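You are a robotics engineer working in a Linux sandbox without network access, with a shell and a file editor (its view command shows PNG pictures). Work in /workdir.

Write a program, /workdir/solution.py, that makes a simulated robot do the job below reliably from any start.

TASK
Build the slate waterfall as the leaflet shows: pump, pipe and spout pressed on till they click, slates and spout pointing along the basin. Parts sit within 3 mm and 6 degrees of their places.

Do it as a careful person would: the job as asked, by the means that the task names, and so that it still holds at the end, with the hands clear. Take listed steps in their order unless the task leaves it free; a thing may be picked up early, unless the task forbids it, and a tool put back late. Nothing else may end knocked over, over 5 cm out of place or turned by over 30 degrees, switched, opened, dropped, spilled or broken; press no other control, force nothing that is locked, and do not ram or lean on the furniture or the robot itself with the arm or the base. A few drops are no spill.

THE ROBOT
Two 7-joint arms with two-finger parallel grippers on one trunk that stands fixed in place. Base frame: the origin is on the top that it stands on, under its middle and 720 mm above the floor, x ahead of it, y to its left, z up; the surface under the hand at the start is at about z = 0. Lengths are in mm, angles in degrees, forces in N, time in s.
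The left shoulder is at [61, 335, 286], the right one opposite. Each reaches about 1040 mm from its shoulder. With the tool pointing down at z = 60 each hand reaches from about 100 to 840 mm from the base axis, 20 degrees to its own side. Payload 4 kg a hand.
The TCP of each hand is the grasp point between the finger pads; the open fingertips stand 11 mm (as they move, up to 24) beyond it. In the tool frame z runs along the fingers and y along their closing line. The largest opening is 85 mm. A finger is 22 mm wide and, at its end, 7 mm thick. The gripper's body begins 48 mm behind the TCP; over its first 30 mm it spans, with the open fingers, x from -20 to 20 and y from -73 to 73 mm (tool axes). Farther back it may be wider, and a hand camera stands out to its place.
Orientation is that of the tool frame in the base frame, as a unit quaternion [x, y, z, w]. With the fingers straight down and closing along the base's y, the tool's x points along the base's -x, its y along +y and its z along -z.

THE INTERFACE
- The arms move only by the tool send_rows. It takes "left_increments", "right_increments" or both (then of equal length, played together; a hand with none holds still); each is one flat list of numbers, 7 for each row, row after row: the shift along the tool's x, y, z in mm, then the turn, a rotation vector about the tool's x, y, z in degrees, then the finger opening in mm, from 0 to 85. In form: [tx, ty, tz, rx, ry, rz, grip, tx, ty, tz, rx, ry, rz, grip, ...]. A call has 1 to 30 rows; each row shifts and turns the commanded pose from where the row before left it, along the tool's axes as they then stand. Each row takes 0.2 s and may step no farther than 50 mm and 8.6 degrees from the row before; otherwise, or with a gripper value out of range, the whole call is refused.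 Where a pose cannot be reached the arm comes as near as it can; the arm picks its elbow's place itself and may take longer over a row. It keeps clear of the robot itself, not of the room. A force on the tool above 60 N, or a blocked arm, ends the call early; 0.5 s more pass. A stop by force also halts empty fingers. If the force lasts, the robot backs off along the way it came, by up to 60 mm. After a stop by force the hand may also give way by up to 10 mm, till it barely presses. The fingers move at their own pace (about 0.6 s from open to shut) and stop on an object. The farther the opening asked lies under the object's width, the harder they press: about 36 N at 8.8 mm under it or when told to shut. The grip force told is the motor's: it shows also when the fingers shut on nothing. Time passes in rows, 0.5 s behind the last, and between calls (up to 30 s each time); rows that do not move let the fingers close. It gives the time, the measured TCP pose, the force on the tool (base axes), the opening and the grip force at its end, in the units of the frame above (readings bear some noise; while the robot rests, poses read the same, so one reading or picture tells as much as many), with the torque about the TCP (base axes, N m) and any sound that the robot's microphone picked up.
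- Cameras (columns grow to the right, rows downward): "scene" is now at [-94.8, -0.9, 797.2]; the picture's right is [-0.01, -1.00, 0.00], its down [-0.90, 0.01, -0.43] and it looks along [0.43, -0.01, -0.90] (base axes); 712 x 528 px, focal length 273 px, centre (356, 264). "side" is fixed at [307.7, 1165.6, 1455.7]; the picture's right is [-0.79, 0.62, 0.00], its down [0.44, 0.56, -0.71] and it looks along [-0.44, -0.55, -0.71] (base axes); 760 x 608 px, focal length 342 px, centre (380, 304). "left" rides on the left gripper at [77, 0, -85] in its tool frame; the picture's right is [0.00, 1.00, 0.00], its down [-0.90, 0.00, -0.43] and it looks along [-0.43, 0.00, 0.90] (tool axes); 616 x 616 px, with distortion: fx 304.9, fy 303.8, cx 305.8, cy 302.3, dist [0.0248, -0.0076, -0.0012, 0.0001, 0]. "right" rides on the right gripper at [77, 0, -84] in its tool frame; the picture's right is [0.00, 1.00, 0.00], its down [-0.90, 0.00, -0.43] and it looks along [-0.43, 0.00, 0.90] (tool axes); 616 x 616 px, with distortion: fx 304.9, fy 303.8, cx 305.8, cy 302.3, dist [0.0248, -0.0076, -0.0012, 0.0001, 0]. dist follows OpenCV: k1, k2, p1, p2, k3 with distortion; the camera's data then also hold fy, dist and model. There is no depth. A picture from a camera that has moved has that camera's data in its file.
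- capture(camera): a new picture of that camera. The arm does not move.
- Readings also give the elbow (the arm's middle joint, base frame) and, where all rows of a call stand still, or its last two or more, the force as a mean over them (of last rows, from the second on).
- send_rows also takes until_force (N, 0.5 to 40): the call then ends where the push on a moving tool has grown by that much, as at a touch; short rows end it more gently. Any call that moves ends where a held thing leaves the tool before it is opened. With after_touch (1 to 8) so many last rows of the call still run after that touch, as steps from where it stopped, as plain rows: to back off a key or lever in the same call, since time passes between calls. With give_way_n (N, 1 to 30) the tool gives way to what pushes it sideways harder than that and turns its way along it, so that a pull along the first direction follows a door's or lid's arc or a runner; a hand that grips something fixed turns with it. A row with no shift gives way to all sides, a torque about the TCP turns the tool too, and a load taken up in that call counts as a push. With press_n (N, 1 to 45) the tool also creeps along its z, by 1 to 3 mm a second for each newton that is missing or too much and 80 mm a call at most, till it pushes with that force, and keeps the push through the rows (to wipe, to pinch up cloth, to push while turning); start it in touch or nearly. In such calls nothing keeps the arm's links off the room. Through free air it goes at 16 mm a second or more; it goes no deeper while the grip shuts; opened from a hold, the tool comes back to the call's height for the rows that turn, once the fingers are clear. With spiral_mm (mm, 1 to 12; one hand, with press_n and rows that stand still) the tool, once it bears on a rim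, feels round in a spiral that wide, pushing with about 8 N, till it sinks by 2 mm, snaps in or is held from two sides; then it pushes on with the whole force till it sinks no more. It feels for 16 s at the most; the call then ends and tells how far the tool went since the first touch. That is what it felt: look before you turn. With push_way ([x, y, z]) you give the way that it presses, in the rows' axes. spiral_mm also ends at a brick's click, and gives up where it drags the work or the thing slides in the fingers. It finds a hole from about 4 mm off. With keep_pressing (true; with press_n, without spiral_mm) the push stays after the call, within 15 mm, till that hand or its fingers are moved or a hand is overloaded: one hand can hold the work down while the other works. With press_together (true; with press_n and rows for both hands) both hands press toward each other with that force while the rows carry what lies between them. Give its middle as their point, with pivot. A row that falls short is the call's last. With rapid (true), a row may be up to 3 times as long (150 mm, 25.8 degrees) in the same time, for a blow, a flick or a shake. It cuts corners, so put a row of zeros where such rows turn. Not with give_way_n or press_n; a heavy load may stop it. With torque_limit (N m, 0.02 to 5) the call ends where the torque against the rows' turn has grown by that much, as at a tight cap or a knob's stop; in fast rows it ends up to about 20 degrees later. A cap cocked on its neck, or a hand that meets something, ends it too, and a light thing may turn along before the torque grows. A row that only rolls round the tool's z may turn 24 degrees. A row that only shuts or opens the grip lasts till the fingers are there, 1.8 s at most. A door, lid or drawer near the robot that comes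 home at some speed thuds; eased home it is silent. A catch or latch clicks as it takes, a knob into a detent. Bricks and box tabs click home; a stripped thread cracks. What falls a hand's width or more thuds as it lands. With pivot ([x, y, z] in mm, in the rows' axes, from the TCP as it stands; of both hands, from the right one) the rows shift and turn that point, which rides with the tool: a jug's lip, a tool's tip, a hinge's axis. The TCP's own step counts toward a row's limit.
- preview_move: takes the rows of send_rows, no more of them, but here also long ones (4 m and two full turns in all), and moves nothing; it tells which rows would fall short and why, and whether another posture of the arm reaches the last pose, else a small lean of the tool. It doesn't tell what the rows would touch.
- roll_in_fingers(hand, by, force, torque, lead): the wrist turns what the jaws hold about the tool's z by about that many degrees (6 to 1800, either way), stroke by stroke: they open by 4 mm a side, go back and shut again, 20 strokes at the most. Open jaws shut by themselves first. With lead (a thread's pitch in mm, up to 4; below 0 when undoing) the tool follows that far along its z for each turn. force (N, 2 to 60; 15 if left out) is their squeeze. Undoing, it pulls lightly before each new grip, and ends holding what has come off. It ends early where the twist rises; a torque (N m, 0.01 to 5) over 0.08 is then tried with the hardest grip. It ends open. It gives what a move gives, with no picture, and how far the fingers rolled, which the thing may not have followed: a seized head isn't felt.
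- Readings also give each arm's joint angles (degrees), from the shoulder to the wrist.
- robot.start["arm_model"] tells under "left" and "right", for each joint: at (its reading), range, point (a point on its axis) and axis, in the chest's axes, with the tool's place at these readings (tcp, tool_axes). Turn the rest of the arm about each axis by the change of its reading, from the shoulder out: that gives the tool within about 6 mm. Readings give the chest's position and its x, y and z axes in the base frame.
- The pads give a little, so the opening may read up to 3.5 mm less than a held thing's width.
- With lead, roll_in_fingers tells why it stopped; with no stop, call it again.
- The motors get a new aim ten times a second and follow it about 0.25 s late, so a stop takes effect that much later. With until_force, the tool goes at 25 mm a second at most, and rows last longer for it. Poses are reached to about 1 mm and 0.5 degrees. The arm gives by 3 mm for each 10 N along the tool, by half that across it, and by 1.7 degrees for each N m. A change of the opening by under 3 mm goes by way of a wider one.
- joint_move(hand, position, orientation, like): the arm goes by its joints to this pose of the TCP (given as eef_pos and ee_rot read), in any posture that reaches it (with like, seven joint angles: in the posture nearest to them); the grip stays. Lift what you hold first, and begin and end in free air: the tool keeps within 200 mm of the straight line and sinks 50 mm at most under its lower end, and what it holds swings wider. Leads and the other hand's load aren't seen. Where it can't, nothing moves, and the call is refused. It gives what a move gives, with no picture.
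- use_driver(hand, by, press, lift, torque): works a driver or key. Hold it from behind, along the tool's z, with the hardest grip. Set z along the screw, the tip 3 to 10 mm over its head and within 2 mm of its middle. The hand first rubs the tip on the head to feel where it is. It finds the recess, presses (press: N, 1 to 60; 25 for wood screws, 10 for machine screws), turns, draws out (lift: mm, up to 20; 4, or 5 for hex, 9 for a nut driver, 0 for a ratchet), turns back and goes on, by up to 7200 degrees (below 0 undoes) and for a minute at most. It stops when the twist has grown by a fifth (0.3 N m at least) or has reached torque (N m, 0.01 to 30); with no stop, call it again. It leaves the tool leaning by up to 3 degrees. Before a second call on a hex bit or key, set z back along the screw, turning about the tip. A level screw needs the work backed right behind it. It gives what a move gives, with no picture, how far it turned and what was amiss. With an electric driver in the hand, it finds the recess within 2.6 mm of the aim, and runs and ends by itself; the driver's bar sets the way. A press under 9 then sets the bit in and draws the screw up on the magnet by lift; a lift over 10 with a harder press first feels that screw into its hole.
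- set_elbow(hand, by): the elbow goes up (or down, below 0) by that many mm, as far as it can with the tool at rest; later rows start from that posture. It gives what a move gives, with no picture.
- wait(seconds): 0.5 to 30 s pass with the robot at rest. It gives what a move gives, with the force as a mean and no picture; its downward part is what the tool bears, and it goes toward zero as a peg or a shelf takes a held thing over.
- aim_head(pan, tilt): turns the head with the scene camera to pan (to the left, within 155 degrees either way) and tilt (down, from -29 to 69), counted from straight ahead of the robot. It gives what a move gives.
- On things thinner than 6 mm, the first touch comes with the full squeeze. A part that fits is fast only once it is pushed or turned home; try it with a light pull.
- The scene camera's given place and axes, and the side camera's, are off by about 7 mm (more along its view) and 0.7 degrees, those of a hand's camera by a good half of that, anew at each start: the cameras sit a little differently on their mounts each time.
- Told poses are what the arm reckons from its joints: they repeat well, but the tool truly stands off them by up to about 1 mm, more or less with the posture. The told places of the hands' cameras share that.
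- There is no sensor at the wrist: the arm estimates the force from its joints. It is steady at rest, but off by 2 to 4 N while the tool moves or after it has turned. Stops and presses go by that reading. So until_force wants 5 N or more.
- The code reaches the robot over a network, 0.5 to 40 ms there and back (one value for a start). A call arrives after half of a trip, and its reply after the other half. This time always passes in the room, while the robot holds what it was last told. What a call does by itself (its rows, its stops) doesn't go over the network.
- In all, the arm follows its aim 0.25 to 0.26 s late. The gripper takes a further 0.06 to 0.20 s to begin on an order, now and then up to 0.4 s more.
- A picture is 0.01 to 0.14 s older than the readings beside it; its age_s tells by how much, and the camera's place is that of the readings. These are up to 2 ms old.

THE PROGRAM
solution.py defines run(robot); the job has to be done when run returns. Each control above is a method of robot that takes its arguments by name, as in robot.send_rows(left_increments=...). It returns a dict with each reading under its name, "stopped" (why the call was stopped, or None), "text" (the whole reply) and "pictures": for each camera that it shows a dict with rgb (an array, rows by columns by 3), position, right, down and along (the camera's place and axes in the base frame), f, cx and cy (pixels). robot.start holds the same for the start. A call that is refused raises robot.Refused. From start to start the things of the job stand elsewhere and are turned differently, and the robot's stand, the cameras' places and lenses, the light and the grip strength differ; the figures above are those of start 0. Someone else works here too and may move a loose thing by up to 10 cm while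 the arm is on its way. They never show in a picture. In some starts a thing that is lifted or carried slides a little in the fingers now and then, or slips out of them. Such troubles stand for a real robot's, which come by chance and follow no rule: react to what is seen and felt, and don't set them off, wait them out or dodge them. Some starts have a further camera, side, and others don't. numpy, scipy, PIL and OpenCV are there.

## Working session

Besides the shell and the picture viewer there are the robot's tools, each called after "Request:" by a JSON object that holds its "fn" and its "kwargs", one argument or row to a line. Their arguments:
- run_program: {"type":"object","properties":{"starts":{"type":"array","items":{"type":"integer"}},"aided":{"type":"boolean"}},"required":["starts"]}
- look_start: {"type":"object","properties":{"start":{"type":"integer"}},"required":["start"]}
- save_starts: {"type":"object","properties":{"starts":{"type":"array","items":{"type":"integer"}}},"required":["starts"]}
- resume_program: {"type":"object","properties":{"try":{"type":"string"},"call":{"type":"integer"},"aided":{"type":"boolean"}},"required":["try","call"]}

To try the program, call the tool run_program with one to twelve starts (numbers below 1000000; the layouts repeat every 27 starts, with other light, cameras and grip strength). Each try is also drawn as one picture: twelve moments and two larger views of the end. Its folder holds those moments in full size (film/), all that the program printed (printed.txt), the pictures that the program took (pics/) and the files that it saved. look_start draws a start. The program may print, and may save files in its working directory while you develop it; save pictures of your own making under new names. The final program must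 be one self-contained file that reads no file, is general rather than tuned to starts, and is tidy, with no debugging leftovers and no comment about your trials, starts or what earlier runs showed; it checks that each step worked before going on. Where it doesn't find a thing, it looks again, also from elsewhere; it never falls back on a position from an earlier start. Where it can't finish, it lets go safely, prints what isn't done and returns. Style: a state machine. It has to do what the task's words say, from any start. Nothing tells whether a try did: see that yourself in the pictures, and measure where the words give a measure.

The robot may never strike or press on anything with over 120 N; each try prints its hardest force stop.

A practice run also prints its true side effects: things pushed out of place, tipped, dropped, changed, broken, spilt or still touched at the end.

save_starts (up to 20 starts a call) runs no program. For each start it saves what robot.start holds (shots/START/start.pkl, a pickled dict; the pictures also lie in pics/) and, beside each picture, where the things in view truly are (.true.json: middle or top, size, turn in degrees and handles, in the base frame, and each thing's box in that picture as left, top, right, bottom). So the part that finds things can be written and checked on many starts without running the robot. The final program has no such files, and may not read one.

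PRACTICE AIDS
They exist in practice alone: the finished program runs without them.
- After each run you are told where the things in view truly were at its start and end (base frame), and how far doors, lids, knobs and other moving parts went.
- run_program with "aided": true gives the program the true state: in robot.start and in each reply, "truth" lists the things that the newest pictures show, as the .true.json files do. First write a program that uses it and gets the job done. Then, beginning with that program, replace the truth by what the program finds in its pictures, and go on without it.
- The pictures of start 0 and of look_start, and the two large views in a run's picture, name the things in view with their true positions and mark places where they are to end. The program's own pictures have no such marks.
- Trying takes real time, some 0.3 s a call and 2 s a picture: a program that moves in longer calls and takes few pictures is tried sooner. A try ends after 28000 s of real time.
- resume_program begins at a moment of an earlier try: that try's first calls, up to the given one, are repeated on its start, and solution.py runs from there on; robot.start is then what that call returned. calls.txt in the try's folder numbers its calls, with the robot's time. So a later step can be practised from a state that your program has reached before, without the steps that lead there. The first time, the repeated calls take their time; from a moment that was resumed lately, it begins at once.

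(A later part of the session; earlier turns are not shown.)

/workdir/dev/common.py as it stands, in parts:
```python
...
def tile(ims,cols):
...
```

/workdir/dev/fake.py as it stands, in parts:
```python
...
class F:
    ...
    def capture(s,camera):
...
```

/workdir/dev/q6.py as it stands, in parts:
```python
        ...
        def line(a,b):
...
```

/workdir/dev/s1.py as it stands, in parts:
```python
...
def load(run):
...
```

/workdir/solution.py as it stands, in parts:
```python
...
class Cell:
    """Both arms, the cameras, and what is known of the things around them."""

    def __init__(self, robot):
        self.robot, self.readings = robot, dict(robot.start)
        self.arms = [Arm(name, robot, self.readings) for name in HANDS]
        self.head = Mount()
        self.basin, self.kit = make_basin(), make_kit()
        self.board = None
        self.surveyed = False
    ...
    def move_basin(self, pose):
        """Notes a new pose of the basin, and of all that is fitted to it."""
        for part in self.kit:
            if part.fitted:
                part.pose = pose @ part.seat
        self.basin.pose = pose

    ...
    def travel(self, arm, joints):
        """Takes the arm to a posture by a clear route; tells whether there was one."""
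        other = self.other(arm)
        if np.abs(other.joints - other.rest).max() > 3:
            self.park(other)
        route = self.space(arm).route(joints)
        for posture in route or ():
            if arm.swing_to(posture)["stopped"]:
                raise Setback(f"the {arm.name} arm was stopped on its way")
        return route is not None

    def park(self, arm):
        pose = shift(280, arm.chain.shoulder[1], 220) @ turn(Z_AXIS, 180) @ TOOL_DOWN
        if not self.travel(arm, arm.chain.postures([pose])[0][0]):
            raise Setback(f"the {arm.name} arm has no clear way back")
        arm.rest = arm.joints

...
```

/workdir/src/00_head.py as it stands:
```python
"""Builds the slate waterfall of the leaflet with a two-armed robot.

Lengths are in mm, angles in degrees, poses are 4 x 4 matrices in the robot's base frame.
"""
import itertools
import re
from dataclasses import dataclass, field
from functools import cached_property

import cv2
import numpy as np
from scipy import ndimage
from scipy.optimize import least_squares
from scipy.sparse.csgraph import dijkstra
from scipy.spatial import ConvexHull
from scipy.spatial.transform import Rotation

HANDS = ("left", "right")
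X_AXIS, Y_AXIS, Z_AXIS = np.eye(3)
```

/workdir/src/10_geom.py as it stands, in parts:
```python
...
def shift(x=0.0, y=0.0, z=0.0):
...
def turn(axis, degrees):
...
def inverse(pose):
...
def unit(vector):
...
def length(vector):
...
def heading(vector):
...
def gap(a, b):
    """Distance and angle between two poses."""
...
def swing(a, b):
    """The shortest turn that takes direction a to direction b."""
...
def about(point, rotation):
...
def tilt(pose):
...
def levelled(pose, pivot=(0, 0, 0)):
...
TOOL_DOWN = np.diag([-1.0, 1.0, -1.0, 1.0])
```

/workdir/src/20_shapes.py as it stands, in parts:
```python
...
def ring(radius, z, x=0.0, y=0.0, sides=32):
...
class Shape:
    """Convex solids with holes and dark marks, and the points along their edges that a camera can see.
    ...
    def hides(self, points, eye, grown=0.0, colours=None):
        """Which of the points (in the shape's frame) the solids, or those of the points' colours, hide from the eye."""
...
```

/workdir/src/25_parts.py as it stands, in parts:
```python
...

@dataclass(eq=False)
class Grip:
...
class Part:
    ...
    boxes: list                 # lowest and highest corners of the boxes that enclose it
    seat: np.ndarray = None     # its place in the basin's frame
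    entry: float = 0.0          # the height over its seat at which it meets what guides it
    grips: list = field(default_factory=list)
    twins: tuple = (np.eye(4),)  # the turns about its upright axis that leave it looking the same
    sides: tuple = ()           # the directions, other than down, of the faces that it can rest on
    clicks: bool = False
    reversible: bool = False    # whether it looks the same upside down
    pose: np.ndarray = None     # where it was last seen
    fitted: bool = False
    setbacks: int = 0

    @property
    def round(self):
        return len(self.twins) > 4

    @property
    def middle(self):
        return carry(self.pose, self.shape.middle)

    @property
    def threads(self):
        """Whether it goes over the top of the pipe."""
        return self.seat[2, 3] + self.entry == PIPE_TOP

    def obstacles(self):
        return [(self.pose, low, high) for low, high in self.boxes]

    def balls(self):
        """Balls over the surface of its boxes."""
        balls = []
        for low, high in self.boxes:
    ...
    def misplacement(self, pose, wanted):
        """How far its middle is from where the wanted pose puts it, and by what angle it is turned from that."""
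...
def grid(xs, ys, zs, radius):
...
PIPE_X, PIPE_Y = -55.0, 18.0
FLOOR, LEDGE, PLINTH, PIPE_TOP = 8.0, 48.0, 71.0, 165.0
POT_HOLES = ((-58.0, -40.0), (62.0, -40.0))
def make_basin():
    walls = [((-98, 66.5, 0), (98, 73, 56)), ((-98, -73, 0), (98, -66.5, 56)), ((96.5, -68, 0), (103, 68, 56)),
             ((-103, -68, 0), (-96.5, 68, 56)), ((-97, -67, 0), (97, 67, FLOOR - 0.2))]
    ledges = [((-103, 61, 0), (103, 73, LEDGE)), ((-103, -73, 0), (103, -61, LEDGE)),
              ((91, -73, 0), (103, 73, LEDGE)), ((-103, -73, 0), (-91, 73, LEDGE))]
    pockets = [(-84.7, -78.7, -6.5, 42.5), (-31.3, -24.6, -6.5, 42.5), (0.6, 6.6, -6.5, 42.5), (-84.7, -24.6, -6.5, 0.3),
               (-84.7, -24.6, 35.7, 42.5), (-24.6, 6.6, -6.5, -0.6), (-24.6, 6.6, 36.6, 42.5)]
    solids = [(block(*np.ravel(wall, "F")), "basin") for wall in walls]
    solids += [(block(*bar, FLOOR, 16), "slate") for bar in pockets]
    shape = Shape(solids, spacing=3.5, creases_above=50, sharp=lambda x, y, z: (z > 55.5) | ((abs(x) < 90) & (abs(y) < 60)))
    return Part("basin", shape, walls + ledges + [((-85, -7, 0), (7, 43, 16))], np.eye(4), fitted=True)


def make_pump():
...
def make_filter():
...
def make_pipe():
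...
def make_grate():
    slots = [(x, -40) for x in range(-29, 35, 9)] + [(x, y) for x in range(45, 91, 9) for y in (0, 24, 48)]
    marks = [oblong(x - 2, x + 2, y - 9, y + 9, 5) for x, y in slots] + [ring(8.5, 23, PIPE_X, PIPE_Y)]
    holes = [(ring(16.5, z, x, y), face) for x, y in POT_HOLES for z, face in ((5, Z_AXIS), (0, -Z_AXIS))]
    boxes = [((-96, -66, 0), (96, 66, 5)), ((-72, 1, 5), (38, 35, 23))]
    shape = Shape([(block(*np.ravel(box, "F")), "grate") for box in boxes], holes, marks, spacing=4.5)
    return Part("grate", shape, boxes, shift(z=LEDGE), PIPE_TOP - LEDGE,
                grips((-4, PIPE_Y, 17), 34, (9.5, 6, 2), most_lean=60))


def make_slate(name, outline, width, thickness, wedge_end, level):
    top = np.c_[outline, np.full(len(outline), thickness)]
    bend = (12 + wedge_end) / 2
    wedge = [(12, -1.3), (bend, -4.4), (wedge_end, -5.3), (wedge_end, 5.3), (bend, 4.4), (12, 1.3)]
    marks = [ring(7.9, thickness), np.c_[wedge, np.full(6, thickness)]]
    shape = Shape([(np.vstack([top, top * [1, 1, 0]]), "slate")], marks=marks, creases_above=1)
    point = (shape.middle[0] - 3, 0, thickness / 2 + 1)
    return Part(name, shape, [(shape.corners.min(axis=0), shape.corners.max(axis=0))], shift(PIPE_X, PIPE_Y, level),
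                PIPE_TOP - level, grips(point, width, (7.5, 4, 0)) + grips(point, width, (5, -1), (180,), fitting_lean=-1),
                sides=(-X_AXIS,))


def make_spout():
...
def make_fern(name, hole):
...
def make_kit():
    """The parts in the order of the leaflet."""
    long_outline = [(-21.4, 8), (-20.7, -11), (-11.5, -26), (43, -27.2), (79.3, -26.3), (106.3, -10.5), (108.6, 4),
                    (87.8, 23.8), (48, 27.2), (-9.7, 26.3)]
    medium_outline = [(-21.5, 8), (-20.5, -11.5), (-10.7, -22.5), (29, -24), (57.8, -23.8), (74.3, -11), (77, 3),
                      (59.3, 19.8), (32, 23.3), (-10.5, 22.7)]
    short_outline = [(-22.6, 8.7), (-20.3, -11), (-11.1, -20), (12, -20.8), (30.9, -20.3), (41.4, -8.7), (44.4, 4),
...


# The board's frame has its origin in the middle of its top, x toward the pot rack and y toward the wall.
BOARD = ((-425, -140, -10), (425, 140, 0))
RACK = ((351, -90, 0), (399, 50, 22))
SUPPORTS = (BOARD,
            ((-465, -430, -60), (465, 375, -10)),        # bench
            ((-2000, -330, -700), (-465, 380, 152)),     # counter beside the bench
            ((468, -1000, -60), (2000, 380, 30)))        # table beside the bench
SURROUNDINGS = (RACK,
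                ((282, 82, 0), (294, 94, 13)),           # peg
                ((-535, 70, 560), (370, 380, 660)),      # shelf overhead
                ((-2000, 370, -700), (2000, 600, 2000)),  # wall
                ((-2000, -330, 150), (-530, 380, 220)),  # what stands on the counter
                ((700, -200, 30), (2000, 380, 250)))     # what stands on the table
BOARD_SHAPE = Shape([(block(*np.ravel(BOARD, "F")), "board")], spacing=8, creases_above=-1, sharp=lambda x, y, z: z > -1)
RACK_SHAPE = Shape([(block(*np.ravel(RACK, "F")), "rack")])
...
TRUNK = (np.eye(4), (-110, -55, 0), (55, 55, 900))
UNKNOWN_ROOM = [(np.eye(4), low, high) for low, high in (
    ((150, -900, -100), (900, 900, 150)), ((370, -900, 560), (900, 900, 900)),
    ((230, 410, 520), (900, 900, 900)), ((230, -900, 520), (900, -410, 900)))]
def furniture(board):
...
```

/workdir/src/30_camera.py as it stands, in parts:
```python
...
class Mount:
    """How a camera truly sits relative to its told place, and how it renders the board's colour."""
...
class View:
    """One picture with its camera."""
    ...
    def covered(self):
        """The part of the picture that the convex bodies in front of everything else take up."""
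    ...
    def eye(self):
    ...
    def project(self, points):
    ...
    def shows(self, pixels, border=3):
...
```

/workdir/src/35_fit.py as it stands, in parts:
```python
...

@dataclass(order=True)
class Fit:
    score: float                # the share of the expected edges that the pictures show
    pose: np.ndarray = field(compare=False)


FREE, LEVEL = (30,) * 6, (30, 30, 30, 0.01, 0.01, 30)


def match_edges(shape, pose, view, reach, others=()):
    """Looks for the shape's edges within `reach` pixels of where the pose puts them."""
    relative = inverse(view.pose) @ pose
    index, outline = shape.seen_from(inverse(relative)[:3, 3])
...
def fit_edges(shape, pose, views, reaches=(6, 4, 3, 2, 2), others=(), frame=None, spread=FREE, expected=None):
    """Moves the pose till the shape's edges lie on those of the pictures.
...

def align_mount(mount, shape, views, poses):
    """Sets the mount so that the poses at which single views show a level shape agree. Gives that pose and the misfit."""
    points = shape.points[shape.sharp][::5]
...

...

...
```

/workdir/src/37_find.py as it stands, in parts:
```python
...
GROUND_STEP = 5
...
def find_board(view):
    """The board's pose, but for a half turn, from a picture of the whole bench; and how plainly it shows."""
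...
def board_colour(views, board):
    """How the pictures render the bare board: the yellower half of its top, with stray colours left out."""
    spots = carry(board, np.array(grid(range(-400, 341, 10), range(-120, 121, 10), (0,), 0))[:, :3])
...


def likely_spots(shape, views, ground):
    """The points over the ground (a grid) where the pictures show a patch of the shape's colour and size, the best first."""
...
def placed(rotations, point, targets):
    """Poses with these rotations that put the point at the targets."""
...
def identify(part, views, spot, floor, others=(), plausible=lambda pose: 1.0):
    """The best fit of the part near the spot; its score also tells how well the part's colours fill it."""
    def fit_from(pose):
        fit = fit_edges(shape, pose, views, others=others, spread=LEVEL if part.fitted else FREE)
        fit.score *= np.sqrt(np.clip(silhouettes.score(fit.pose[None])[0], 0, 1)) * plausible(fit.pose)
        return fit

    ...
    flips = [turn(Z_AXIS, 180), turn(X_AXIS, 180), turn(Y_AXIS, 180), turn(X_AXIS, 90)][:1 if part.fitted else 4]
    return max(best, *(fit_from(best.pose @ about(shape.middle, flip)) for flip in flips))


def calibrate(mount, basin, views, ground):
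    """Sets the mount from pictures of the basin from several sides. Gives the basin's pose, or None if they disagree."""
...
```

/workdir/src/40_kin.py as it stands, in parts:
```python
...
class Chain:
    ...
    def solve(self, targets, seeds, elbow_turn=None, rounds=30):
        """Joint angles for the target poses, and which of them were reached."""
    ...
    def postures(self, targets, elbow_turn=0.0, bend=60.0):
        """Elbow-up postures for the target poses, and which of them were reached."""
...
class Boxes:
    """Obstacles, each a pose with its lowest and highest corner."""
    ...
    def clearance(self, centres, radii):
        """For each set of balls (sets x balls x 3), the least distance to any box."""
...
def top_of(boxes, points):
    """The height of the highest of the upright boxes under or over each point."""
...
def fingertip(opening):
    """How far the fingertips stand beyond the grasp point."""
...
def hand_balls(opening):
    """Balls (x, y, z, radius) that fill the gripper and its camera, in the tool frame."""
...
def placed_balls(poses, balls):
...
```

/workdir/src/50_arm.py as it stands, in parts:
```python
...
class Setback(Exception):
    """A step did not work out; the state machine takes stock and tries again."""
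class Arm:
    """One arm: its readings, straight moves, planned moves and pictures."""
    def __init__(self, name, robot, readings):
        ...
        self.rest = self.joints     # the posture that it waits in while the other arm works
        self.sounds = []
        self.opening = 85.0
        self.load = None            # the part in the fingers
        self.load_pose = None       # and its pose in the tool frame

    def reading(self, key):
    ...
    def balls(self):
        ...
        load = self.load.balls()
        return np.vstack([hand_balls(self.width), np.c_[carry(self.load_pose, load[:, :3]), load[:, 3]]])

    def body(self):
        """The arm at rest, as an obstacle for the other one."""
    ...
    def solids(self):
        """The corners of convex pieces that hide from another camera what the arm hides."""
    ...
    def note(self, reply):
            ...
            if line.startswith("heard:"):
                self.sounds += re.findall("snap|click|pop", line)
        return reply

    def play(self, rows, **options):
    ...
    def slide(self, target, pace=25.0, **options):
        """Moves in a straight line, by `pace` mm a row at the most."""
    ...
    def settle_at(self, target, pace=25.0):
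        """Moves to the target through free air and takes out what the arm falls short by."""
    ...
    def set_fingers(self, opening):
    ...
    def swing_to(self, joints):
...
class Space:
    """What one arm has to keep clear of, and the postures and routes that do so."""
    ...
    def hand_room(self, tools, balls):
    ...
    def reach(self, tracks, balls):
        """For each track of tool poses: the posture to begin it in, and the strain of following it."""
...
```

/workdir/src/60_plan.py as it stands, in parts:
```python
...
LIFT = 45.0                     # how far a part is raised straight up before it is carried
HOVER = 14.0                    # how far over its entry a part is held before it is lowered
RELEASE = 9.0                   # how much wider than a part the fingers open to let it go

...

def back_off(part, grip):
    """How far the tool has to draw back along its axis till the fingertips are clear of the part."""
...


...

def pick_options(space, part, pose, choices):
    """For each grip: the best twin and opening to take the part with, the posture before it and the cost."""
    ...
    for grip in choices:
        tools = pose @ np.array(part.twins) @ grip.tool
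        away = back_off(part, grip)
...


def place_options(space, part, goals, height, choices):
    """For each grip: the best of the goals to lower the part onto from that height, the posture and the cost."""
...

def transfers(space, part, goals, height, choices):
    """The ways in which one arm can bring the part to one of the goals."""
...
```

```bash
cd /workdir && python3 - <<'E'
p='src/25_parts.py'; s=open(p).read()
a=s.index('    long_outline ='); b=s.index('\n\n\n# The board')
s=s[:a]+'''    long_outline = [(-21.7, 8.5), (-21.1, -11.7), (-11.7, -26.5), (31.6, -27.3), (80.1, -26.7), (107.8, -10.4), (108.1, 6.4),
                    (89.1, 24.2), (49.6, 27.7), (-10, 27)]
    medium_outline = [(-21.6, 8.5), (-21, -11.5), (-11.3, -22.7), (23.2, -24.2), (55.7, -23.7), (72.4, -10.6), (76.9, 4.3),
                      (61.5, 20.9), (34, 24.4), (-10, 23.7)]
    short_outline = [(-23, 8.9), (-20.6, -11.4), (-11.4, -20.2), (13.4, -20.7), (32.5, -20.4), (40.9, -10.7), (45.4, 4.2),
                     (36, 17.8), (20.2, 21.9), (-10, 20.9)]
    pump, pipe, grate = make_pump(), make_pipe(), make_grate()
    stack = [make_slate("long slate", long_outline, 56, 20, 108, PLINTH),
             make_slate("medium slate", medium_outline, 50, 22, 74, PLINTH + 20),
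             make_slate("short slate", short_outline, 44, 22, 42, PLINTH + 42), make_spout()]
    ferns = [make_fern("first fern", POT_HOLES[0]), make_fern("second fern", POT_HOLES[1])]
    for guide, parts in ((pump, [pipe]), (pipe, [grate, *stack]), (grate, ferns)):
        for part in parts:
            part.guide = guide
    return [pump, make_filter(), pipe, grate, *stack, *ferns]'''+s[b:]
s=s.replace('''[(12, -1.3), (bend, -4.4), (wedge_end, -5.3), (wedge_end, 5.3), (bend, 4.4), (12, 1.3)]
    marks = [ring(7.9, thickness)''','''[(12, -1.3), (bend, -4.5), (wedge_end, -5.5), (wedge_end, 5.5), (bend, 4.5), (12, 1.3)]
    marks = [ring(8, thickness)''')
s=s.replace('''    shape = Shape([(np.vstack([top, top * [1, 1, 0]]), "slate")], marks=marks, creases_above=1)
''','''    waist = (top + 0.7 * unit(top - top.mean(axis=0))) * [1, 1, 0.5]
    shape = Shape([(np.vstack([top, waist, top * [1, 1, 0]]), "slate")], marks=marks, creases_above=1)
''')
s=s.replace('''    pose: np.ndarray = None     # where it was last seen
''','''    guide: "Part" = None        # the part that it goes on or in, if not the basin
    pose: np.ndarray = None     # where it was last seen
''')
s=s.replace('''    def obstacles(self):
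        return [(self.pose''','''    @property
    def mouth(self):
        """Where it meets its guide, in the basin's frame."""
        return np.array([PIPE_X, PIPE_Y, PIPE_TOP]) if self.threads else carry(self.seat, (0, 0, self.entry))

    @property
    def hover(self):
        """The height over its seat at which it is clear of its guide and of the basin's rim."""
        return max(self.entry, RIM - self.seat[2, 3]) + 18

    def obstacles(self):
        return [(self.pose''')
s=s.replace("FLOOR, LEDGE, PLINTH, PIPE_TOP = 8.0, 48.0, 71.0, 165.0","FLOOR, LEDGE, RIM, PLINTH, PIPE_TOP = 8.0, 48.0, 56.0, 71.0, 165.0")
s=s.replace("(98, 73, 56)), ((-98, -73, 0), (98, -66.5, 56)), ((96.5, -68, 0), (103, 68, 56))","(98, 73, RIM)), ((-98, -73, 0), (98, -66.5, RIM)), ((96.5, -68, 0), (103, 68, RIM))").replace("(-96.5, 68, 56)","(-96.5, 68, RIM)").replace("(z > 55.5)","(z > RIM - 1)")
s=s.replace("ring(8.5, 23, PIPE_X, PIPE_Y)","ring(9, 23, PIPE_X, PIPE_Y)")
open(p,'w').write(s)

p='src/37_find.py'; s=open(p).read()
s=s.replace('''        fit = fit_edges(shape, pose, views, others=others, spread=LEVEL if part.fitted else FREE)
''','''        fit = fit_edges(shape, pose, views, (8, 6, 4, 3, 2), others, spread=LEVEL if tilt(pose) < 0.1 else FREE)
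''')
s=s.replace('''    return max(best, *(fit_from(best.pose @ about(shape.middle, flip)) for flip in flips))
''','''    best = max(best, *(fit_from(best.pose @ about(shape.middle, flip)) for flip in flips))
    if not part.fitted and tilt(best.pose) < 15:
        level = levelled(best.pose, shape.middle)
        best = max(best, fit_from(level), fit_from(level @ turn(X_AXIS, 0.2)))
    return best
''')
open(p,'w').write(s)

p='src/50_arm.py'; s=open(p).read()
s=s.replace('''        self.sounds = []
''','''        self.clicks = 0             # the joints that were heard to snap shut, less those that came apart
''')
s=s.replace('''        self.load_pose = None       # and its pose in the tool frame
''','''        self.hold = None            # its fit in the tool frame
        self.held_width = 0.0
''')
s=s.replace("carry(self.load_pose, load[:, :3])","carry(self.hold.pose, load[:, :3])")
s=s.replace('''                self.sounds += re.findall("snap|click|pop", line)
        return reply
''','''                self.clicks += len(re.findall("snap|click", line)) - line.count("pop")
        if self.load is not None:
            self.load.pose = self.pose @ self.hold.pose
            if self.width < self.held_width - 7:
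                part, self.load = self.load, None
                raise Setback(f"the {part.name} slipped out of the fingers")
        return reply

    def holding_at(self, pose):
        """The tool's pose that puts the load at the given one."""
        return pose @ inverse(self.hold.pose)
''')
open(p,'w').write(s)

p='src/60_plan.py'; s=open(p).read()
s=s.replace('''HOVER = 14.0                    # how far over its entry a part is held before it is lowered
''','')
a=s.index('@dataclass'); b=s.index('LIFT =')
s=s[:a]+'''@dataclass(order=True)
class Transfer:
    """One way to take a part from where it lies, such that it can be brought to a goal."""
    cost: float
    arm: Arm = field(compare=False)
    tool: np.ndarray = field(compare=False)     # in the part's frame
    width: float = field(compare=False)
    opening: float = field(compare=False)
    joints: np.ndarray = field(compare=False)   # the posture to begin in


'''+s[b:]
s=s.replace('''def back_off(part, grip):''','''def back_off(part, grip):''')
a=s.index('def transfers')
s=s[:a]+'''def clears_palm(part, grip):
    balls = hand_balls(grip.width)
    return Boxes([(np.eye(4), *box) for box in part.boxes]).clearance(*placed_balls([grip.tool], balls[balls[:, 2] < -40]))[0] > 0


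def best_transfer(spaces, part, goals, height, choices):
    """The best way, with any of the arms and grips, to bring the part to one of the goals; or None."""
    choices, found = sorted((grip for grip in choices if clears_palm(part, grip)), key=lambda grip: grip.cost), []
    for first, space in itertools.product(range(0, len(choices), 5), spaces):
        batch = choices[first:first + 5]
        if found and min(found).cost < batch[0].cost + 0.3:
            break
        picks = [pick for pick in zip(batch, *pick_options(space, part, batch)) if np.isfinite(pick[-1])]
        place_costs = place_options(space, part, goals, height, [pick[0] for pick in picks])[2] if picks else ()
        found += [Transfer(cost + more, space.arm, part.twins[twin] @ grip.tool, grip.width, opening, joints)
                  for (grip, twin, opening, joints, cost), more in zip(picks, place_costs) if np.isfinite(more)]
    return min(found, default=None)


'''
s=s.replace("def pick_options(space, part, pose, choices):","def pick_options(space, part, choices):").replace("tools = pose @ np.array(part.twins)","tools = part.pose @ np.array(part.twins)")
open(p,'w').write(s)

p='src/00_head.py'; s=open(p).read()
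s=s.replace("from functools","from enum import Enum, auto\nfrom functools")
open(p,'w').write(s)
E
cat > src/70_cell.py <<'E'
# ---------------------------------------------------------------- the robot at the bench

LINE_OF_SIGHT = unit((-0.08, 0, 1))     # through the middle of what the fingers leave of the picture, in the tool frame
VIEWING_TURNS = np.array([side @ turn(Y_AXIS, lean) @ roll @ TOOL_DOWN for lean in (0, 22, 40, 55)
                          for side in spins(8 if lean else 1) for roll in spins(8)])
SURVEY_POINTS = [(x, -40, 0) for x in (-130, -380, 130, 390)]
SEARCH_POINTS = [(x, y, 0) for y in (-220, 60) for x in (-420, -210, 0, 210, 420)]
MAYBE, LIKELY, SURE = 0.25, 0.42, 0.56  # scores of fits


class Cell:
    """Both arms, the cameras, and what is known of the things around them."""

    def __init__(self, robot):
        self.robot, self.readings = robot, dict(robot.start)
        self.arms = [Arm(name, robot, self.readings) for name in HANDS]
        self.head = Mount()
        self.basin, self.kit = make_basin(), make_kit()
        self.board = None
        self.surveyed = False

    # -- what is where

    def other(self, arm):
        return self.arms[1 - self.arms.index(arm)]

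    def arms_for(self, point):
        """The arms whose cameras are calibrated: empty hands first, then the one nearer to the point."""
        return sorted((arm for arm in self.arms if arm.mount.calibrated),
                      key=lambda arm: (arm.load is not None, length(arm.chain.shoulder - point)))

    def things(self, *without):
        """The basin and the parts whose places are known, but for those in a hand."""
        without += tuple(arm.load for arm in self.arms)
        return [part for part in (self.basin, *self.kit) if part.pose is not None and part not in without]

    def obstacles(self, *without):
        return [box for part in self.things(*without) for box in part.obstacles()]

    def occluders(self, *without):
        return [(part.shape, part.pose) for part in self.things(*without)] + [(RACK_SHAPE, self.board)]

    def space(self, arm, *without):
        boxes = [TRUNK] + self.other(arm).body() + (UNKNOWN_ROOM if self.board is None else furniture(self.board))
        if self.board is not None and not self.surveyed:
            boxes.append((self.board, (-465, -230, 0), (465, 160, 145)))
        return Space(arm, boxes + self.obstacles(*without))

    def room_at(self, point, *without):
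        """How far the point is from the known things."""
        return Boxes([TRUNK] + self.obstacles(*without)).clearance(point[None], 0)

    def floor_under(self, points):
        """The height of whatever a loose part at each of the points would be lying on."""
        boxes = [(self.board, *box) for box in SUPPORTS] + self.obstacles(*(part for part in self.kit if not part.fitted))
        return np.maximum(top_of(boxes, points), self.board[2, 3] + BOARD[0][2])

    def ground(self):
        """A grid of points over the bench."""
        xs, ys = np.meshgrid(np.arange(-480, 541, GROUND_STEP), np.arange(-380, 191, GROUND_STEP))
        points = carry(self.board, np.stack([xs, ys, 0 * xs], axis=-1))
        points[..., 2] = self.floor_under(points)
        return points

    def seats(self, part):
        return [self.basin.pose @ part.seat @ twin for twin in part.twins]

    def free_places(self, part, downward):
        """Poses of the part, with one of the given faces down, on the roomiest spot of the board."""
        boxes = Boxes(self.obstacles(part) + [(self.board, *box) for box in SURROUNDINGS])
        spots = np.array(grid(range(-320, 301, 20), range(-80, 61, 20), (0,), 0))[:, :3]
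        room = boxes.clearance(carry(self.board, spots)[:, None], 0)
        spot = spots[np.argmax(np.minimum(room, part.shape.radius + 70) - length(spots * [0.03, 0.2, 0]))]
        rotations = np.array([spin @ swing(face, -Z_AXIS) for face in downward for spin in spins(24)])[:, :3, :3]
        heights = (rotations[:, 2] @ (part.shape.middle - part.shape.corners).T).max(axis=1)
        poses = self.board @ placed(rotations, part.shape.middle, spot + Z_AXIS * heights[:, None])
        return list(poses[boxes.clearance(*placed_balls(poses, part.balls())) > 4])

    def move_basin(self, pose):
        """Notes a new pose of the basin, and of all that is fitted to it."""
        for part in (self.basin, *self.kit):
            if part.fitted:
                part.pose = pose @ part.seat

    # -- moving

    def travel(self, arm, joints):
        """Takes the arm to a posture by a clear route; tells whether there was one."""
        other = self.other(arm)
        if np.abs(other.joints - other.rest).max() > 3:
            self.park(other)
        route = self.space(arm).route(joints)
        for posture in route or ():
            if arm.swing_to(posture)["stopped"]:
                raise Setback(f"the {arm.name} arm was stopped on its way")
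        return route is not None

    def park(self, arm):
        pose = shift(280, arm.chain.shoulder[1], 220) @ turn(Z_AXIS, 180) @ TOOL_DOWN
        if not self.travel(arm, arm.chain.postures([pose])[0][0]):
            raise Setback(f"the {arm.name} arm has no clear way back")
        arm.rest = arm.joints

    # -- looking

    def picture(self, camera, mount):
        robot_itself = [piece for arm in self.arms for piece in arm.solids()]
        return View(self.robot.capture(camera=camera)["pictures"][camera], mount, robot_itself)

    def look(self, arm):
        """A picture from the hand; it also brings up to date how a load sits in the fingers."""
        view = self.picture(arm.name, arm.mount)
        if arm.load is not None:
            arm.hold = fit_held(arm.load.shape, arm.hold, arm.pose, view, self.occluders())
            arm.load.pose = arm.pose @ arm.hold.pose
            view.in_front += [carry(arm.load.pose, corners) for corners, _ in arm.load.shape.solids]
            view.blocked = view.covered()
        return view

    def look_at(self, arm, point, distance, earlier=(), slant=0.0, rolled=False):
        """A picture of the point from about that far and that slant, and from another side than the earlier ones."""
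        farther = np.repeat([1.0, 1.35, 1.9], len(VIEWING_TURNS))
        tools = np.tile(VIEWING_TURNS, (3, 1, 1))
        sights = tools[:, :3, :3] @ LINE_OF_SIGHT
        eyes = point - distance * farther[:, None] * sights
        tools[:, :3, 3] = eyes - tools[:, :3, :3] @ arm.camera[:3, 3]
        costs = ((np.degrees(np.arccos(-sights[:, 2])) - slant) / 22) ** 2 + 4 * (farther - 1)
        for view in earlier:
            costs += 4 * np.clip(1 - length(sights - unit(point - view.eye)) / 0.5, 0, 1)
            costs += 4 * rolled * np.clip(tools[:, :3, 1] @ view.pose[:3, 0], 0, 1)
        for part in self.things():
            into = inverse(part.pose)
            if length(part.middle - point) > 15:
                costs += 4 * part.shape.hides(carry(into, eyes), carry(into, point), 8)
        space, balls = self.space(arm), arm.balls()
        free = space.hand_room(tools, balls) > 22
        joints, strain = space.reach(tools[free, None], balls)
        costs = costs[free] + strain + np.abs(joints - arm.joints).max(axis=1) / 70
        for index in np.argsort(costs)[:5]:
            if np.isfinite(costs[index]) and self.travel(arm, joints[index]):
                return self.look(arm)
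        return None

    def views_of(self, point, distance, count, slant=0.0, arms=None):
        """Pictures of the point, by the first of the arms that can take them."""
        views = []
        for arm in arms or self.arms_for(point):
            while len(views) < count and (view := self.look_at(arm, point, distance, views, slant)):
                views.append(view)
        return views

    def peek(self, arm, point):
        """Pictures of the point past the load, from side steps of the hand as far apart as will do."""
        here, start, view = arm.pose, arm.joints, self.look(arm)
        steps = np.vstack([ring(radius, 0, sides=12) for radius in (15, 30, 45, 60, 80)])
        space, balls = self.space(arm), arm.balls()
        good = view.shows(view.project(point + ring(9, 0, sides=8) - steps[:, None]), 40).all(axis=1)
        for share in (0.33, 0.66, 1):
            joints, reached = arm.chain.solve([shift(*step * share) @ here for step in steps], [start] * len(steps))
            good &= reached & (space.room(joints, balls) > 5)
        for shape, pose in self.occluders():
            good &= ~shape.hides(carry(inverse(pose), view.eye + steps), carry(inverse(pose), point + 2 * Z_AXIS))
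        steps = np.vstack([steps[good], np.zeros(3)])
        baselines = length(np.cross(steps[:, None] - steps, unit(point - view.eye)))
        efforts = np.r_[length(steps[:-1]), 150]
        views = [view]
        for index in set(np.unravel_index(np.argmax(3 * np.minimum(baselines, 60) - efforts - efforts[:, None]), baselines.shape)):
            if steps[index].any():
                arm.slide(shift(*steps[index]) @ here, 15)
                views.append(self.look(arm))
        return views

    # -- finding

    def plausibility(self, part):
        """Rates poses of a loose part: it neither floats nor sinks into something, and mostly it stands upright."""
        solid = Boxes([(self.board, np.add(low, (0, 0, -100)), high) for low, high in SUPPORTS])
        anything = Boxes(furniture(self.board) + self.obstacles(part))

        def rate(pose):
            points = carry(pose, part.shape.points[part.shape.sharp])
            amiss = max(-solid.clearance(points, 0), anything.clearance(points, 0), 3) - 3
            upright = np.interp(tilt(pose), (0, 0.3, 90), (1, 0.95, 0.9))
            return np.exp(-(amiss / 10) ** 2) * upright * (self.room_at(carry(pose, part.shape.middle), part) > 2)
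        return rate

    def sighting(self, part, views, near=(), away_from=()):
        """The likeliest place of the part in the pictures."""
        others, plausible, best = self.occluders(part), self.plausibility(part), Fit(0.0, None)
        spots = [spot for spot in likely_spots(part.shape, views, self.ground())[:20]
                 if self.room_at(spot, part) > 0 and all(length(spot - point) > 50 for point in away_from)] if views else []
        for spot in [*near, *spots[:6]] if views else ():
            best = max(best, identify(part, views, spot, self.floor_under(spot), others, plausible))
            if best.score > SURE:
                break
        return best

    def note(self, part, pose):
        """Notes where the part is. Of one that looks the same upside down, the top is upward, or else off the board."""
        outward = self.board[:3, 1] * np.sign(self.board[:3, 1] @ (pose[:3, 3] - self.board[:3, 3]))
        upside_down = part.reversible and pose[:3, 2] @ (Z_AXIS + 0.3 * outward) < 0
        part.pose = pose @ about(part.shape.middle, turn(X_AXIS, 180 * upside_down))

    def inspect(self, part, point):
        """Looks for the part from close by the point; tells whether it was found."""
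        for _ in range(3):
            fit = self.sighting(part, self.views_of(point, 135 + 1.3 * part.shape.radius, 2, slant=22), near=[point])
            if fit.score < MAYBE:
                break
            before, point = point, carry(fit.pose, part.shape.middle)
            if fit.score > LIKELY and length(point - before) < 45:
                self.note(part, fit.pose)
                return True
        return False

    def search(self, part, around):
        """Looks all over the bench, beginning around a point; tells whether the part was found."""
        def by_distance(points):
            return sorted(carry(self.board, points), key=lambda point: length(point - around))

        mistaken = []
        for point in [around] + by_distance(SURVEY_POINTS) + by_distance(SEARCH_POINTS):
            fit = self.sighting(part, self.views_of(point, 330, 1), away_from=mistaken)
            if fit.score > (MAYBE + LIKELY) / 2:
                mistaken.append(carry(fit.pose, part.shape.middle))
                if self.inspect(part, mistaken[-1]):
                    return True
        return False

    def track_basin(self, views):
        """Brings the basin's pose up to date; tells whether the pictures show it about where it was."""
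        fit = fit_edges(self.basin.shape, self.basin.pose, views, (9, 6, 4, 2, 2), self.occluders(self.basin), spread=LEVEL)
        if fit.score < SURE:
            starts = [self.basin.pose @ shift(*step) for step in ring(9, 0, sides=6)]
            fit = max(fit, *(fit_edges(self.basin.shape, pose, views, (20, 12, 6, 4, 2, 2), self.occluders(self.basin),
                                       spread=(30, 30, 1, 0.01, 0.01, 30)) for pose in starts))
        if fit.score > LIKELY:
            self.move_basin(fit.pose)
        return fit.score > LIKELY


E
python3 - <<'E'
p='/workdir/src/35_fit.py'; s=open(p).read()
s=s.replace('''def align_mount(''','''def fit_held(shape, hold, tool, view, others):
    """How the shape sits between the fingers (in the tool frame), given how it sat when last seen or when taken."""
    def fit_from(pose, reaches, spread):
        fit = fit_edges(shape, tool @ pose, [view], reaches, others, tool @ shift(z=12), spread, tool @ hold.pose)
        return Fit(fit.score, inverse(tool) @ fit.pose)

    fresh = hold.score == 1
    kept = fit_from(hold.pose, (6, 4, 3, 2), (2, 1.5, 1.5, 1, 3, 2)) if fresh else fit_from(hold.pose, (3, 2), (0.4,) * 6)
    if kept.score > 0.92 * hold.score:
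        return kept
    starts = [about((0, 0, 12), turn(Y_AXIS, angle)) @ shift(z=drop) @ hold.pose
              for drop, angle in ((0, 0), (5, 0), (10, 0), (-5, 0), (0, 7), (0, -7), (6, 7), (6, -7))]
    moved = max(fit_from(pose, (12, 8, 6, 4, 3, 2), (8, 1, 10, 1.5, 15, 3)) for pose in starts)
    return moved if moved.score > kept.score + 0.05 else kept


def align_mount(''')
open(p,'w').write(s)
E
cat > src/80_machine.py <<'E'
# ---------------------------------------------------------------- the job

class State(Enum):
    CLEAR_VIEW = auto()
    FIND_BENCH = auto()
    SURVEY = auto()
    CHOOSE = auto()
    LOCATE = auto()
    PLAN = auto()
    PICK = auto()
    CARRY = auto()
    AIM = auto()
    LOWER = auto()
    PRESS = auto()
    RELEASE = auto()
    VERIFY = auto()
    SET_DOWN = auto()
    FIND_BASIN = auto()
    PRESS_AGAIN = auto()
    REVIEW = auto()
    RECOVER = auto()
    WIND_UP = auto()
    DONE = auto()


HEAD_AIMS = ((0, 62), (-40, 55), (40, 55), (0, 45), (-80, 55), (80, 55))
NUDGES = ((0, 0), (1.1, 0), (-1.1, 0), (0, 1.1), (0, -1.1), (2.2, 0), (-2.2, 0))
TOUCH = 12.0                    # the push (N) at which a careful move ends
PRESSES = (25.0, 38.0)          # the pushes (N) tried on a part that has to click
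MOST_SETBACKS = 10


class Builder:
    """The state machine. Each state is a method that returns the next state, or raises a Setback."""

    def __init__(self, robot):
        self.cell = Cell(robot)
        self.part = self.cell.basin     # the thing being worked on
        self.arm = self.cell.arms[0]
        self.basin_spot = None
        self.transfer = None
        self.aside = False              # whether the part is only to be put in a better place
        self.goal = None
        self.reviewed = False

    def run(self):
        state = State.CLEAR_VIEW
        while state is not State.DONE:
            try:
                state = getattr(self, state.name.lower())()
            except (Setback, self.cell.robot.Refused) as setback:
                print(f"{state.name}: {setback}")
                state = State.RECOVER

    # -- getting to know the bench

    def clear_view(self):
        for arm in self.cell.arms:
            outward = (arm.pose[:3, 3] - arm.chain.shoulder) * [1, 1, 0]
            arm.slide(shift(*-unit(outward) * np.clip(length(outward) - 310, 0, 100)) @ arm.pose)
            arm.rest = arm.joints
        for arm in self.cell.arms:
            self.cell.park(arm)
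        return State.FIND_BENCH

    def find_bench(self):
        cell = self.cell
        for aim in (None, *HEAD_AIMS):
            if aim:
                cell.robot.aim_head(pan=aim[0], tilt=aim[1])
            view = cell.picture("scene", cell.head)
            board, score = find_board(view)
            if score > 0.35:
                # Of the board's two headings, the right one leaves the robot standing on the furniture, not in it.
                cell.board = min((board @ half for half in spins(2)),
                                 key=lambda pose: abs(Boxes(furniture(pose)).clearance(np.array([[0, 0, 100.0]]), 100)))
                cell.head.white = board_colour([view], cell.board)
                spots = likely_spots(cell.basin.shape, [view], cell.ground())
                if len(spots):
                    self.basin_spot = spots[0]
                    return State.SURVEY
        raise Setback("the board with the basin is not in sight")

    def survey(self):
        """Calibrates the hand cameras on the basin, and looks where the parts are."""
        cell, views = self.cell, []
        points = carry(cell.board, SURVEY_POINTS)
        arms = [arm for arm in cell.arms if length(arm.chain.shoulder - self.basin_spot) < 850]
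        for arm in arms:
            views += self.calibrate_camera(arm)
            for point in points:
                if arm is min(arms, key=lambda one: length(one.chain.shoulder - point)):
                    views += cell.views_of(point, 370, 1, arms=[arm])
        if not arms:
            raise Setback("the basin is out of reach")
        cell.board[2, 3] = cell.basin.pose[2, 3]
        cell.board = fit_edges(BOARD_SHAPE, cell.board, views, (30, 20, 12, 6, 3, 2), cell.occluders(),
                               spread=(60, 60, 0.01, 0.01, 0.01, 10)).pose
        doubtful = []
        for part in cell.kit:
            fit = cell.sighting(part, views)
            if fit.score > SURE:
                cell.note(part, fit.pose)
            else:
                doubtful.append(part)
        for part in doubtful:
            fit = cell.sighting(part, views)
            if not (fit.score > MAYBE and cell.inspect(part, carry(fit.pose, part.shape.middle))):
                cell.search(part, cell.board[:3, 3])
        cell.surveyed = True
        return State.CHOOSE

    def calibrate_camera(self, arm):
        cell, views = self.cell, []
        while len(views) < 9 and (view := cell.look_at(arm, self.basin_spot, 290, views[-4:], rolled=True)):
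            views.append(view)
            if len(views) > 3:
                arm.mount.white = board_colour(views, cell.board)
                pose = calibrate(arm.mount, cell.basin, views[-5:], cell.ground())
                if pose is not None:
                    cell.move_basin(pose)
                    return views
        raise Setback(f"the {arm.name} hand's pictures of the basin disagree")

    # -- taking a part

    def choose(self):
        cell = self.cell
        if sum(arm.clicks for arm in cell.arms) < sum(part.clicks for part in cell.kit if part.fitted):
            return State.PRESS_AGAIN
        waiting = [part for part in cell.kit if not part.fitted]
        if not waiting:
            return State.REVIEW
        self.part = waiting[0]
        return State.LOCATE

    def locate(self):
        cell, part = self.cell, self.part
        point = cell.board[:3, 3].copy() if part.pose is None else part.middle
        point[2] = min(point[2], cell.floor_under(point) + part.shape.radius)
        if not cell.inspect(part, point):
            part.pose, cell.surveyed = None, False
            found = cell.search(part, point)
            cell.surveyed = True
            if not found:
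                part.setbacks += MOST_SETBACKS // 3
                raise Setback(f"the {part.name} is nowhere to be seen")
        return State.PLAN

    def plan(self):
        """Chooses arm and grip: straight to the seat if that can be done, else to a better place on the board."""
        cell, part = self.cell, self.part
        spaces = [cell.space(arm, part) for arm in cell.arms_for(part.middle)]
        self.transfer = best_transfer(spaces, part, cell.seats(part), part.hover, [grip for grip in part.grips if grip.fits])
        self.aside = self.transfer is None
        for faces in ([-Z_AXIS], part.sides):
            if self.transfer is None and len(faces) and (places := cell.free_places(part, faces)):
                self.transfer = best_transfer(spaces, part, places, LIFT, part.grips)
        if self.transfer is None:
            raise Setback(f"the {part.name} can't be taken where it lies")
        self.arm = self.transfer.arm
        return State.PICK

    def pick(self):
        cell, part, arm, transfer = self.cell, self.part, self.arm, self.transfer
        arm.set_fingers(transfer.opening)
        if not cell.travel(arm, transfer.joints):
            raise Setback(f"there is no clear way to the {part.name}")
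        fit = fit_edges(part.shape, part.pose, [cell.look(arm)], others=cell.occluders(part), spread=(2, 2, 0.7, 0.5, 0.5, 3))
        if fit.score < LIKELY:
            raise Setback(f"the {part.name} is no longer where it was")
        part.pose = fit.pose
        grasp = part.pose @ transfer.tool
        before = grasp @ shift(z=-back_off(part, transfer))
        arm.settle_at(before)
        for _ in range(2):
            if gap(arm.pose, grasp)[0] > 0.7:
                arm.slide(grasp, 5, until_force=TOUCH)
        arrived = gap(arm.pose, grasp)[0] < 4
        if arrived:
            arm.set_fingers(0)
        if not arrived or abs(arm.width - transfer.width + 1) > 4:
            arm.set_fingers(transfer.opening)
            arm.slide(before, 10)
            raise Setback(f"the fingers did not get hold of the {part.name}")
        hold = inverse(transfer.tool)
        hold[[0, 2], 3] += (inverse(arm.pose) @ grasp)[[0, 2], 3]
        arm.load, arm.hold, arm.held_width = part, Fit(1, hold), arm.width
        seat = cell.basin.pose @ part.seat
        at_seat = length((part.pose - seat)[:2, 3]) < 30
        arm.slide(shift(z=max(LIFT, at_seat * (seat[2, 3] + part.hover - part.pose[2, 3]))) @ arm.pose, 10)
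        return State.SET_DOWN if self.aside else State.CARRY

    # -- fitting it

    def bring_over(self, goals, height):
        """Takes the load to that height over the handiest of the goals; tells whether that could be done."""
        cell, arm = self.cell, self.arm
        if not goals:
            return False
        grip = Grip(inverse(arm.hold.pose), arm.width, 0.0, True)
        (index,), (joints,), (cost,) = place_options(cell.space(arm), arm.load, goals, height, [grip])
        self.goal = goals[index]
        return np.isfinite(cost) and cell.travel(arm, joints)

    def carry(self):
        self.cell.look(self.arm)
        if self.arm.hold.score > MAYBE and self.bring_over(self.cell.seats(self.part), self.part.hover):
            return State.AIM
        return State.SET_DOWN

    def aim(self):
        """Measures where the part has to go, with the same camera and turn of the hand as the part itself."""
        cell, part = self.cell, self.part
        seat = inverse(cell.basin.pose) @ self.goal
        views = cell.peek(self.arm, carry(cell.basin.pose, part.mouth))
        if not cell.track_basin(views):
            return State.FIND_BASIN
        self.goal = cell.basin.pose @ seat
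        if part.guide is not None:
            mouth = carry(cell.basin.pose, part.mouth)
            fit = fit_edges(part.guide.shape, part.guide.pose, views, (5, 3, 2, 2), cell.occluders(part.guide), shift(*mouth),
                            (1.5, 1.5, 1, 0.5, 0.5, 0.3))
            if fit.score < MAYBE:
                raise Setback(f"the {part.guide.name} does not show in its place")
            self.goal = shift(*carry(fit.pose @ inverse(part.guide.pose), mouth) - mouth) @ self.goal
        return State.LOWER

    def height_left(self):
        """How far the highest corner of the load is over where it has to end, by a new picture."""
        self.cell.look(self.arm)
        corners = self.part.shape.corners
        return (carry(self.part.pose, corners) - carry(self.goal, corners))[:, 2].max()

    def lower(self):
        """Lowers the part to its seat; where it is caught, it is raised a little and tried a hair to the side."""
        part, arm = self.part, self.arm
        across = turn(Z_AXIS, heading(arm.pose[:3, 1]) - 90)
        arm.slide(arm.holding_at(shift(z=part.hover) @ self.goal), 15)
        if part.hover > part.entry + 25:
            arm.slide(arm.holding_at(shift(z=part.entry + 12) @ self.goal), 5, until_force=TOUCH)
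        self.cell.look(arm)
        clear = part.entry + 4
        for nudge in NUDGES:
            goal = shift(*carry(across, (*nudge, 0))) @ self.goal
            arm.settle_at(arm.holding_at(shift(z=clear) @ goal), 6)
            for height in [part.entry - 6] * (clear > part.entry > 30) + [-2.5]:
                arm.slide(arm.holding_at(shift(z=height) @ goal), 5 if part.entry > 30 else 3, until_force=TOUCH)
                left = 0.0 if self.clicked() else self.height_left()
                if left > max(height, 0) + 3:
                    break
            else:
                return State.PRESS if part.clicks else State.RELEASE
            clear = left + 4
            arm.settle_at(shift(z=5) @ arm.pose, 5)
        arm.settle_at(arm.holding_at(shift(z=part.hover) @ self.goal), 8)
        raise Setback(f"the {part.name} does not go down to its seat")

    def clicked(self):
        """Whether one more joint was heard to close than the fitted parts account for."""
        cell = self.cell
        return self.part.clicks and sum(arm.clicks for arm in cell.arms) > sum(part.clicks for part in cell.kit if part.fitted)

    def push_down(self, force):
        self.arm.play([np.zeros(6)] * 3, press_n=force, push_way=(-self.arm.pose[2, :3]).tolist())

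    def press(self):
        for force in PRESSES:
            if not self.clicked():
                self.push_down(force)
        if self.clicked():
            return State.RELEASE
        self.arm.settle_at(shift(z=self.part.hover) @ self.arm.pose, 8)
        raise Setback(f"the {self.part.name} does not click")

    def let_go(self):
        arm, part = self.arm, self.arm.load
        grip = Grip(inverse(arm.hold.pose), arm.width, 0.0, True)
        arm.load = None
        arm.set_fingers(grip.width + RELEASE)
        arm.slide(arm.pose @ shift(z=-back_off(part, grip)), 12)

    def release(self):
        self.let_go()
        return State.VERIFY

    def seen_in_place(self, part, views):
        """Whether the pictures show the part on its seat; if they show it near there, its pose is noted."""
        cell = self.cell
        seat = cell.basin.pose @ part.seat
        fit = Fit(0.0, None)
        for angle in (0, 8, -8, 18, -18):
            if fit.score < SURE:
                fit = max(fit, fit_edges(part.shape, seat @ turn(Z_AXIS, angle), views, (8, 5, 3, 2), cell.occluders(part),
                                         seat, (3, 3, 3, 2, 2, 10)))
        if fit.score > MAYBE:
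            part.pose = fit.pose
        distance, angle = part.misplacement(fit.pose, seat) if fit.score > MAYBE else (np.inf, np.inf)
        return distance < 3 and angle < 5

    def verify(self):
        cell, part = self.cell, self.part
        point = carry(cell.basin.pose @ part.seat, part.shape.middle)
        views = cell.views_of(point, 165 + part.shape.radius, 2, slant=20, arms=[self.arm])
        if not cell.track_basin(views):
            return State.FIND_BASIN
        part.fitted = self.seen_in_place(part, views)
        if not part.fitted:
            print(f"the {part.name} is not on its seat")
            part.setbacks += 1
        return State.CHOOSE if part.setbacks < MOST_SETBACKS else State.WIND_UP

    # -- when it does not go straight

    def put_on_board(self):
        """Stands the load on a free spot of the board."""
        cell, arm, part = self.cell, self.arm, self.arm.load
        cell.look(arm)
        if not any(len(faces) and self.bring_over(cell.free_places(part, faces), LIFT) for faces in ([-Z_AXIS], part.sides)):
            raise Setback(f"there is no place to put the {part.name} down")
        cell.look(arm)
        arm.slide(arm.holding_at(shift(z=15) @ self.goal), 10)
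        arm.slide(arm.holding_at(shift(z=-2.5) @ self.goal), 3, until_force=TOUCH)
        self.let_go()

    def set_down(self):
        self.put_on_board()
        self.part.setbacks += 1
        return State.CHOOSE if self.part.setbacks < MOST_SETBACKS else State.WIND_UP

    def find_basin(self):
        raise Setback("the basin is no longer where it was")

    def press_again(self):
        """Presses on the top of the column of parts that click, with shut fingers."""
        cell, arm = self.cell, self.arm
        self.part = [part for part in cell.kit if part.fitted and part.clicks][-1]
        top = carry(self.part.pose, (0, 0, self.part.shape.corners[:, 2].max()))
        tools = np.array([shift(*top) @ spin @ TOOL_DOWN @ shift(z=-fingertip(0)) for spin in spins(8)])
        arm.set_fingers(0)
        joints, strain = cell.space(arm).reach(np.stack([shift(z=30) @ tools, tools], axis=1), arm.balls())
        best, clicks = np.argmin(strain + np.abs(joints - arm.joints).max(axis=1) / 100), arm.clicks
        if np.isfinite(strain[best]) and cell.travel(arm, joints[best]):
            arm.slide(tools[best], 4, until_force=TOUCH)
            self.push_down(PRESSES[-1])
            arm.slide(shift(z=30) @ tools[best], 10)
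        if arm.clicks <= clicks:
            self.part.setbacks += MOST_SETBACKS // 3
            raise Setback(f"the {self.part.name} does not click again")
        return State.CHOOSE

    def recover(self):
        cell, part = self.cell, self.part
        part.setbacks += 1
        if part.setbacks >= MOST_SETBACKS:
            return State.WIND_UP
        if part is cell.basin:
            return State.CLEAR_VIEW
        if self.arm.load is not None:
            return State.SET_DOWN if self.aside or part.setbacks % 3 == 0 else State.CARRY
        over_seat = part.pose is not None and length((part.pose - cell.basin.pose @ part.seat)[:2, 3]) < 10
        return State.VERIFY if over_seat and not part.fitted else State.CHOOSE

    # -- the end

    def review(self):
        """A last look at all that can still be seen."""
        cell = self.cell
        views = cell.views_of(carry(cell.basin.pose, (-15, 0, 110)), 280, 3, slant=25, arms=[self.arm])
        if not cell.track_basin(views):
            return State.FIND_BASIN
        for part in cell.kit:
            if part.seat[2, 3] + part.entry > LEDGE + 1 and not self.seen_in_place(part, views):
                part.fitted = False
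        return State.WIND_UP

    def wind_up(self):
        """Lets go of what is held, clears the hands and tells what is not done."""
        cell = self.cell
        steps = [self.put_on_board] * (self.arm.load is not None)
        steps += [lambda arm=arm: cell.park(arm) for arm in cell.arms if np.abs(arm.joints - arm.rest).max() > 3]
        for step in steps:
            try:
                step()
            except (Setback, cell.robot.Refused) as setback:
                print(setback)
        missing = [part.name for part in cell.kit if not part.fitted]
        print(f"Not done: {', '.join(missing)}." if missing else "The waterfall is built.")
        return State.DONE


def run(robot):
    Builder(robot).run()
E
```

```text
(no output)
```

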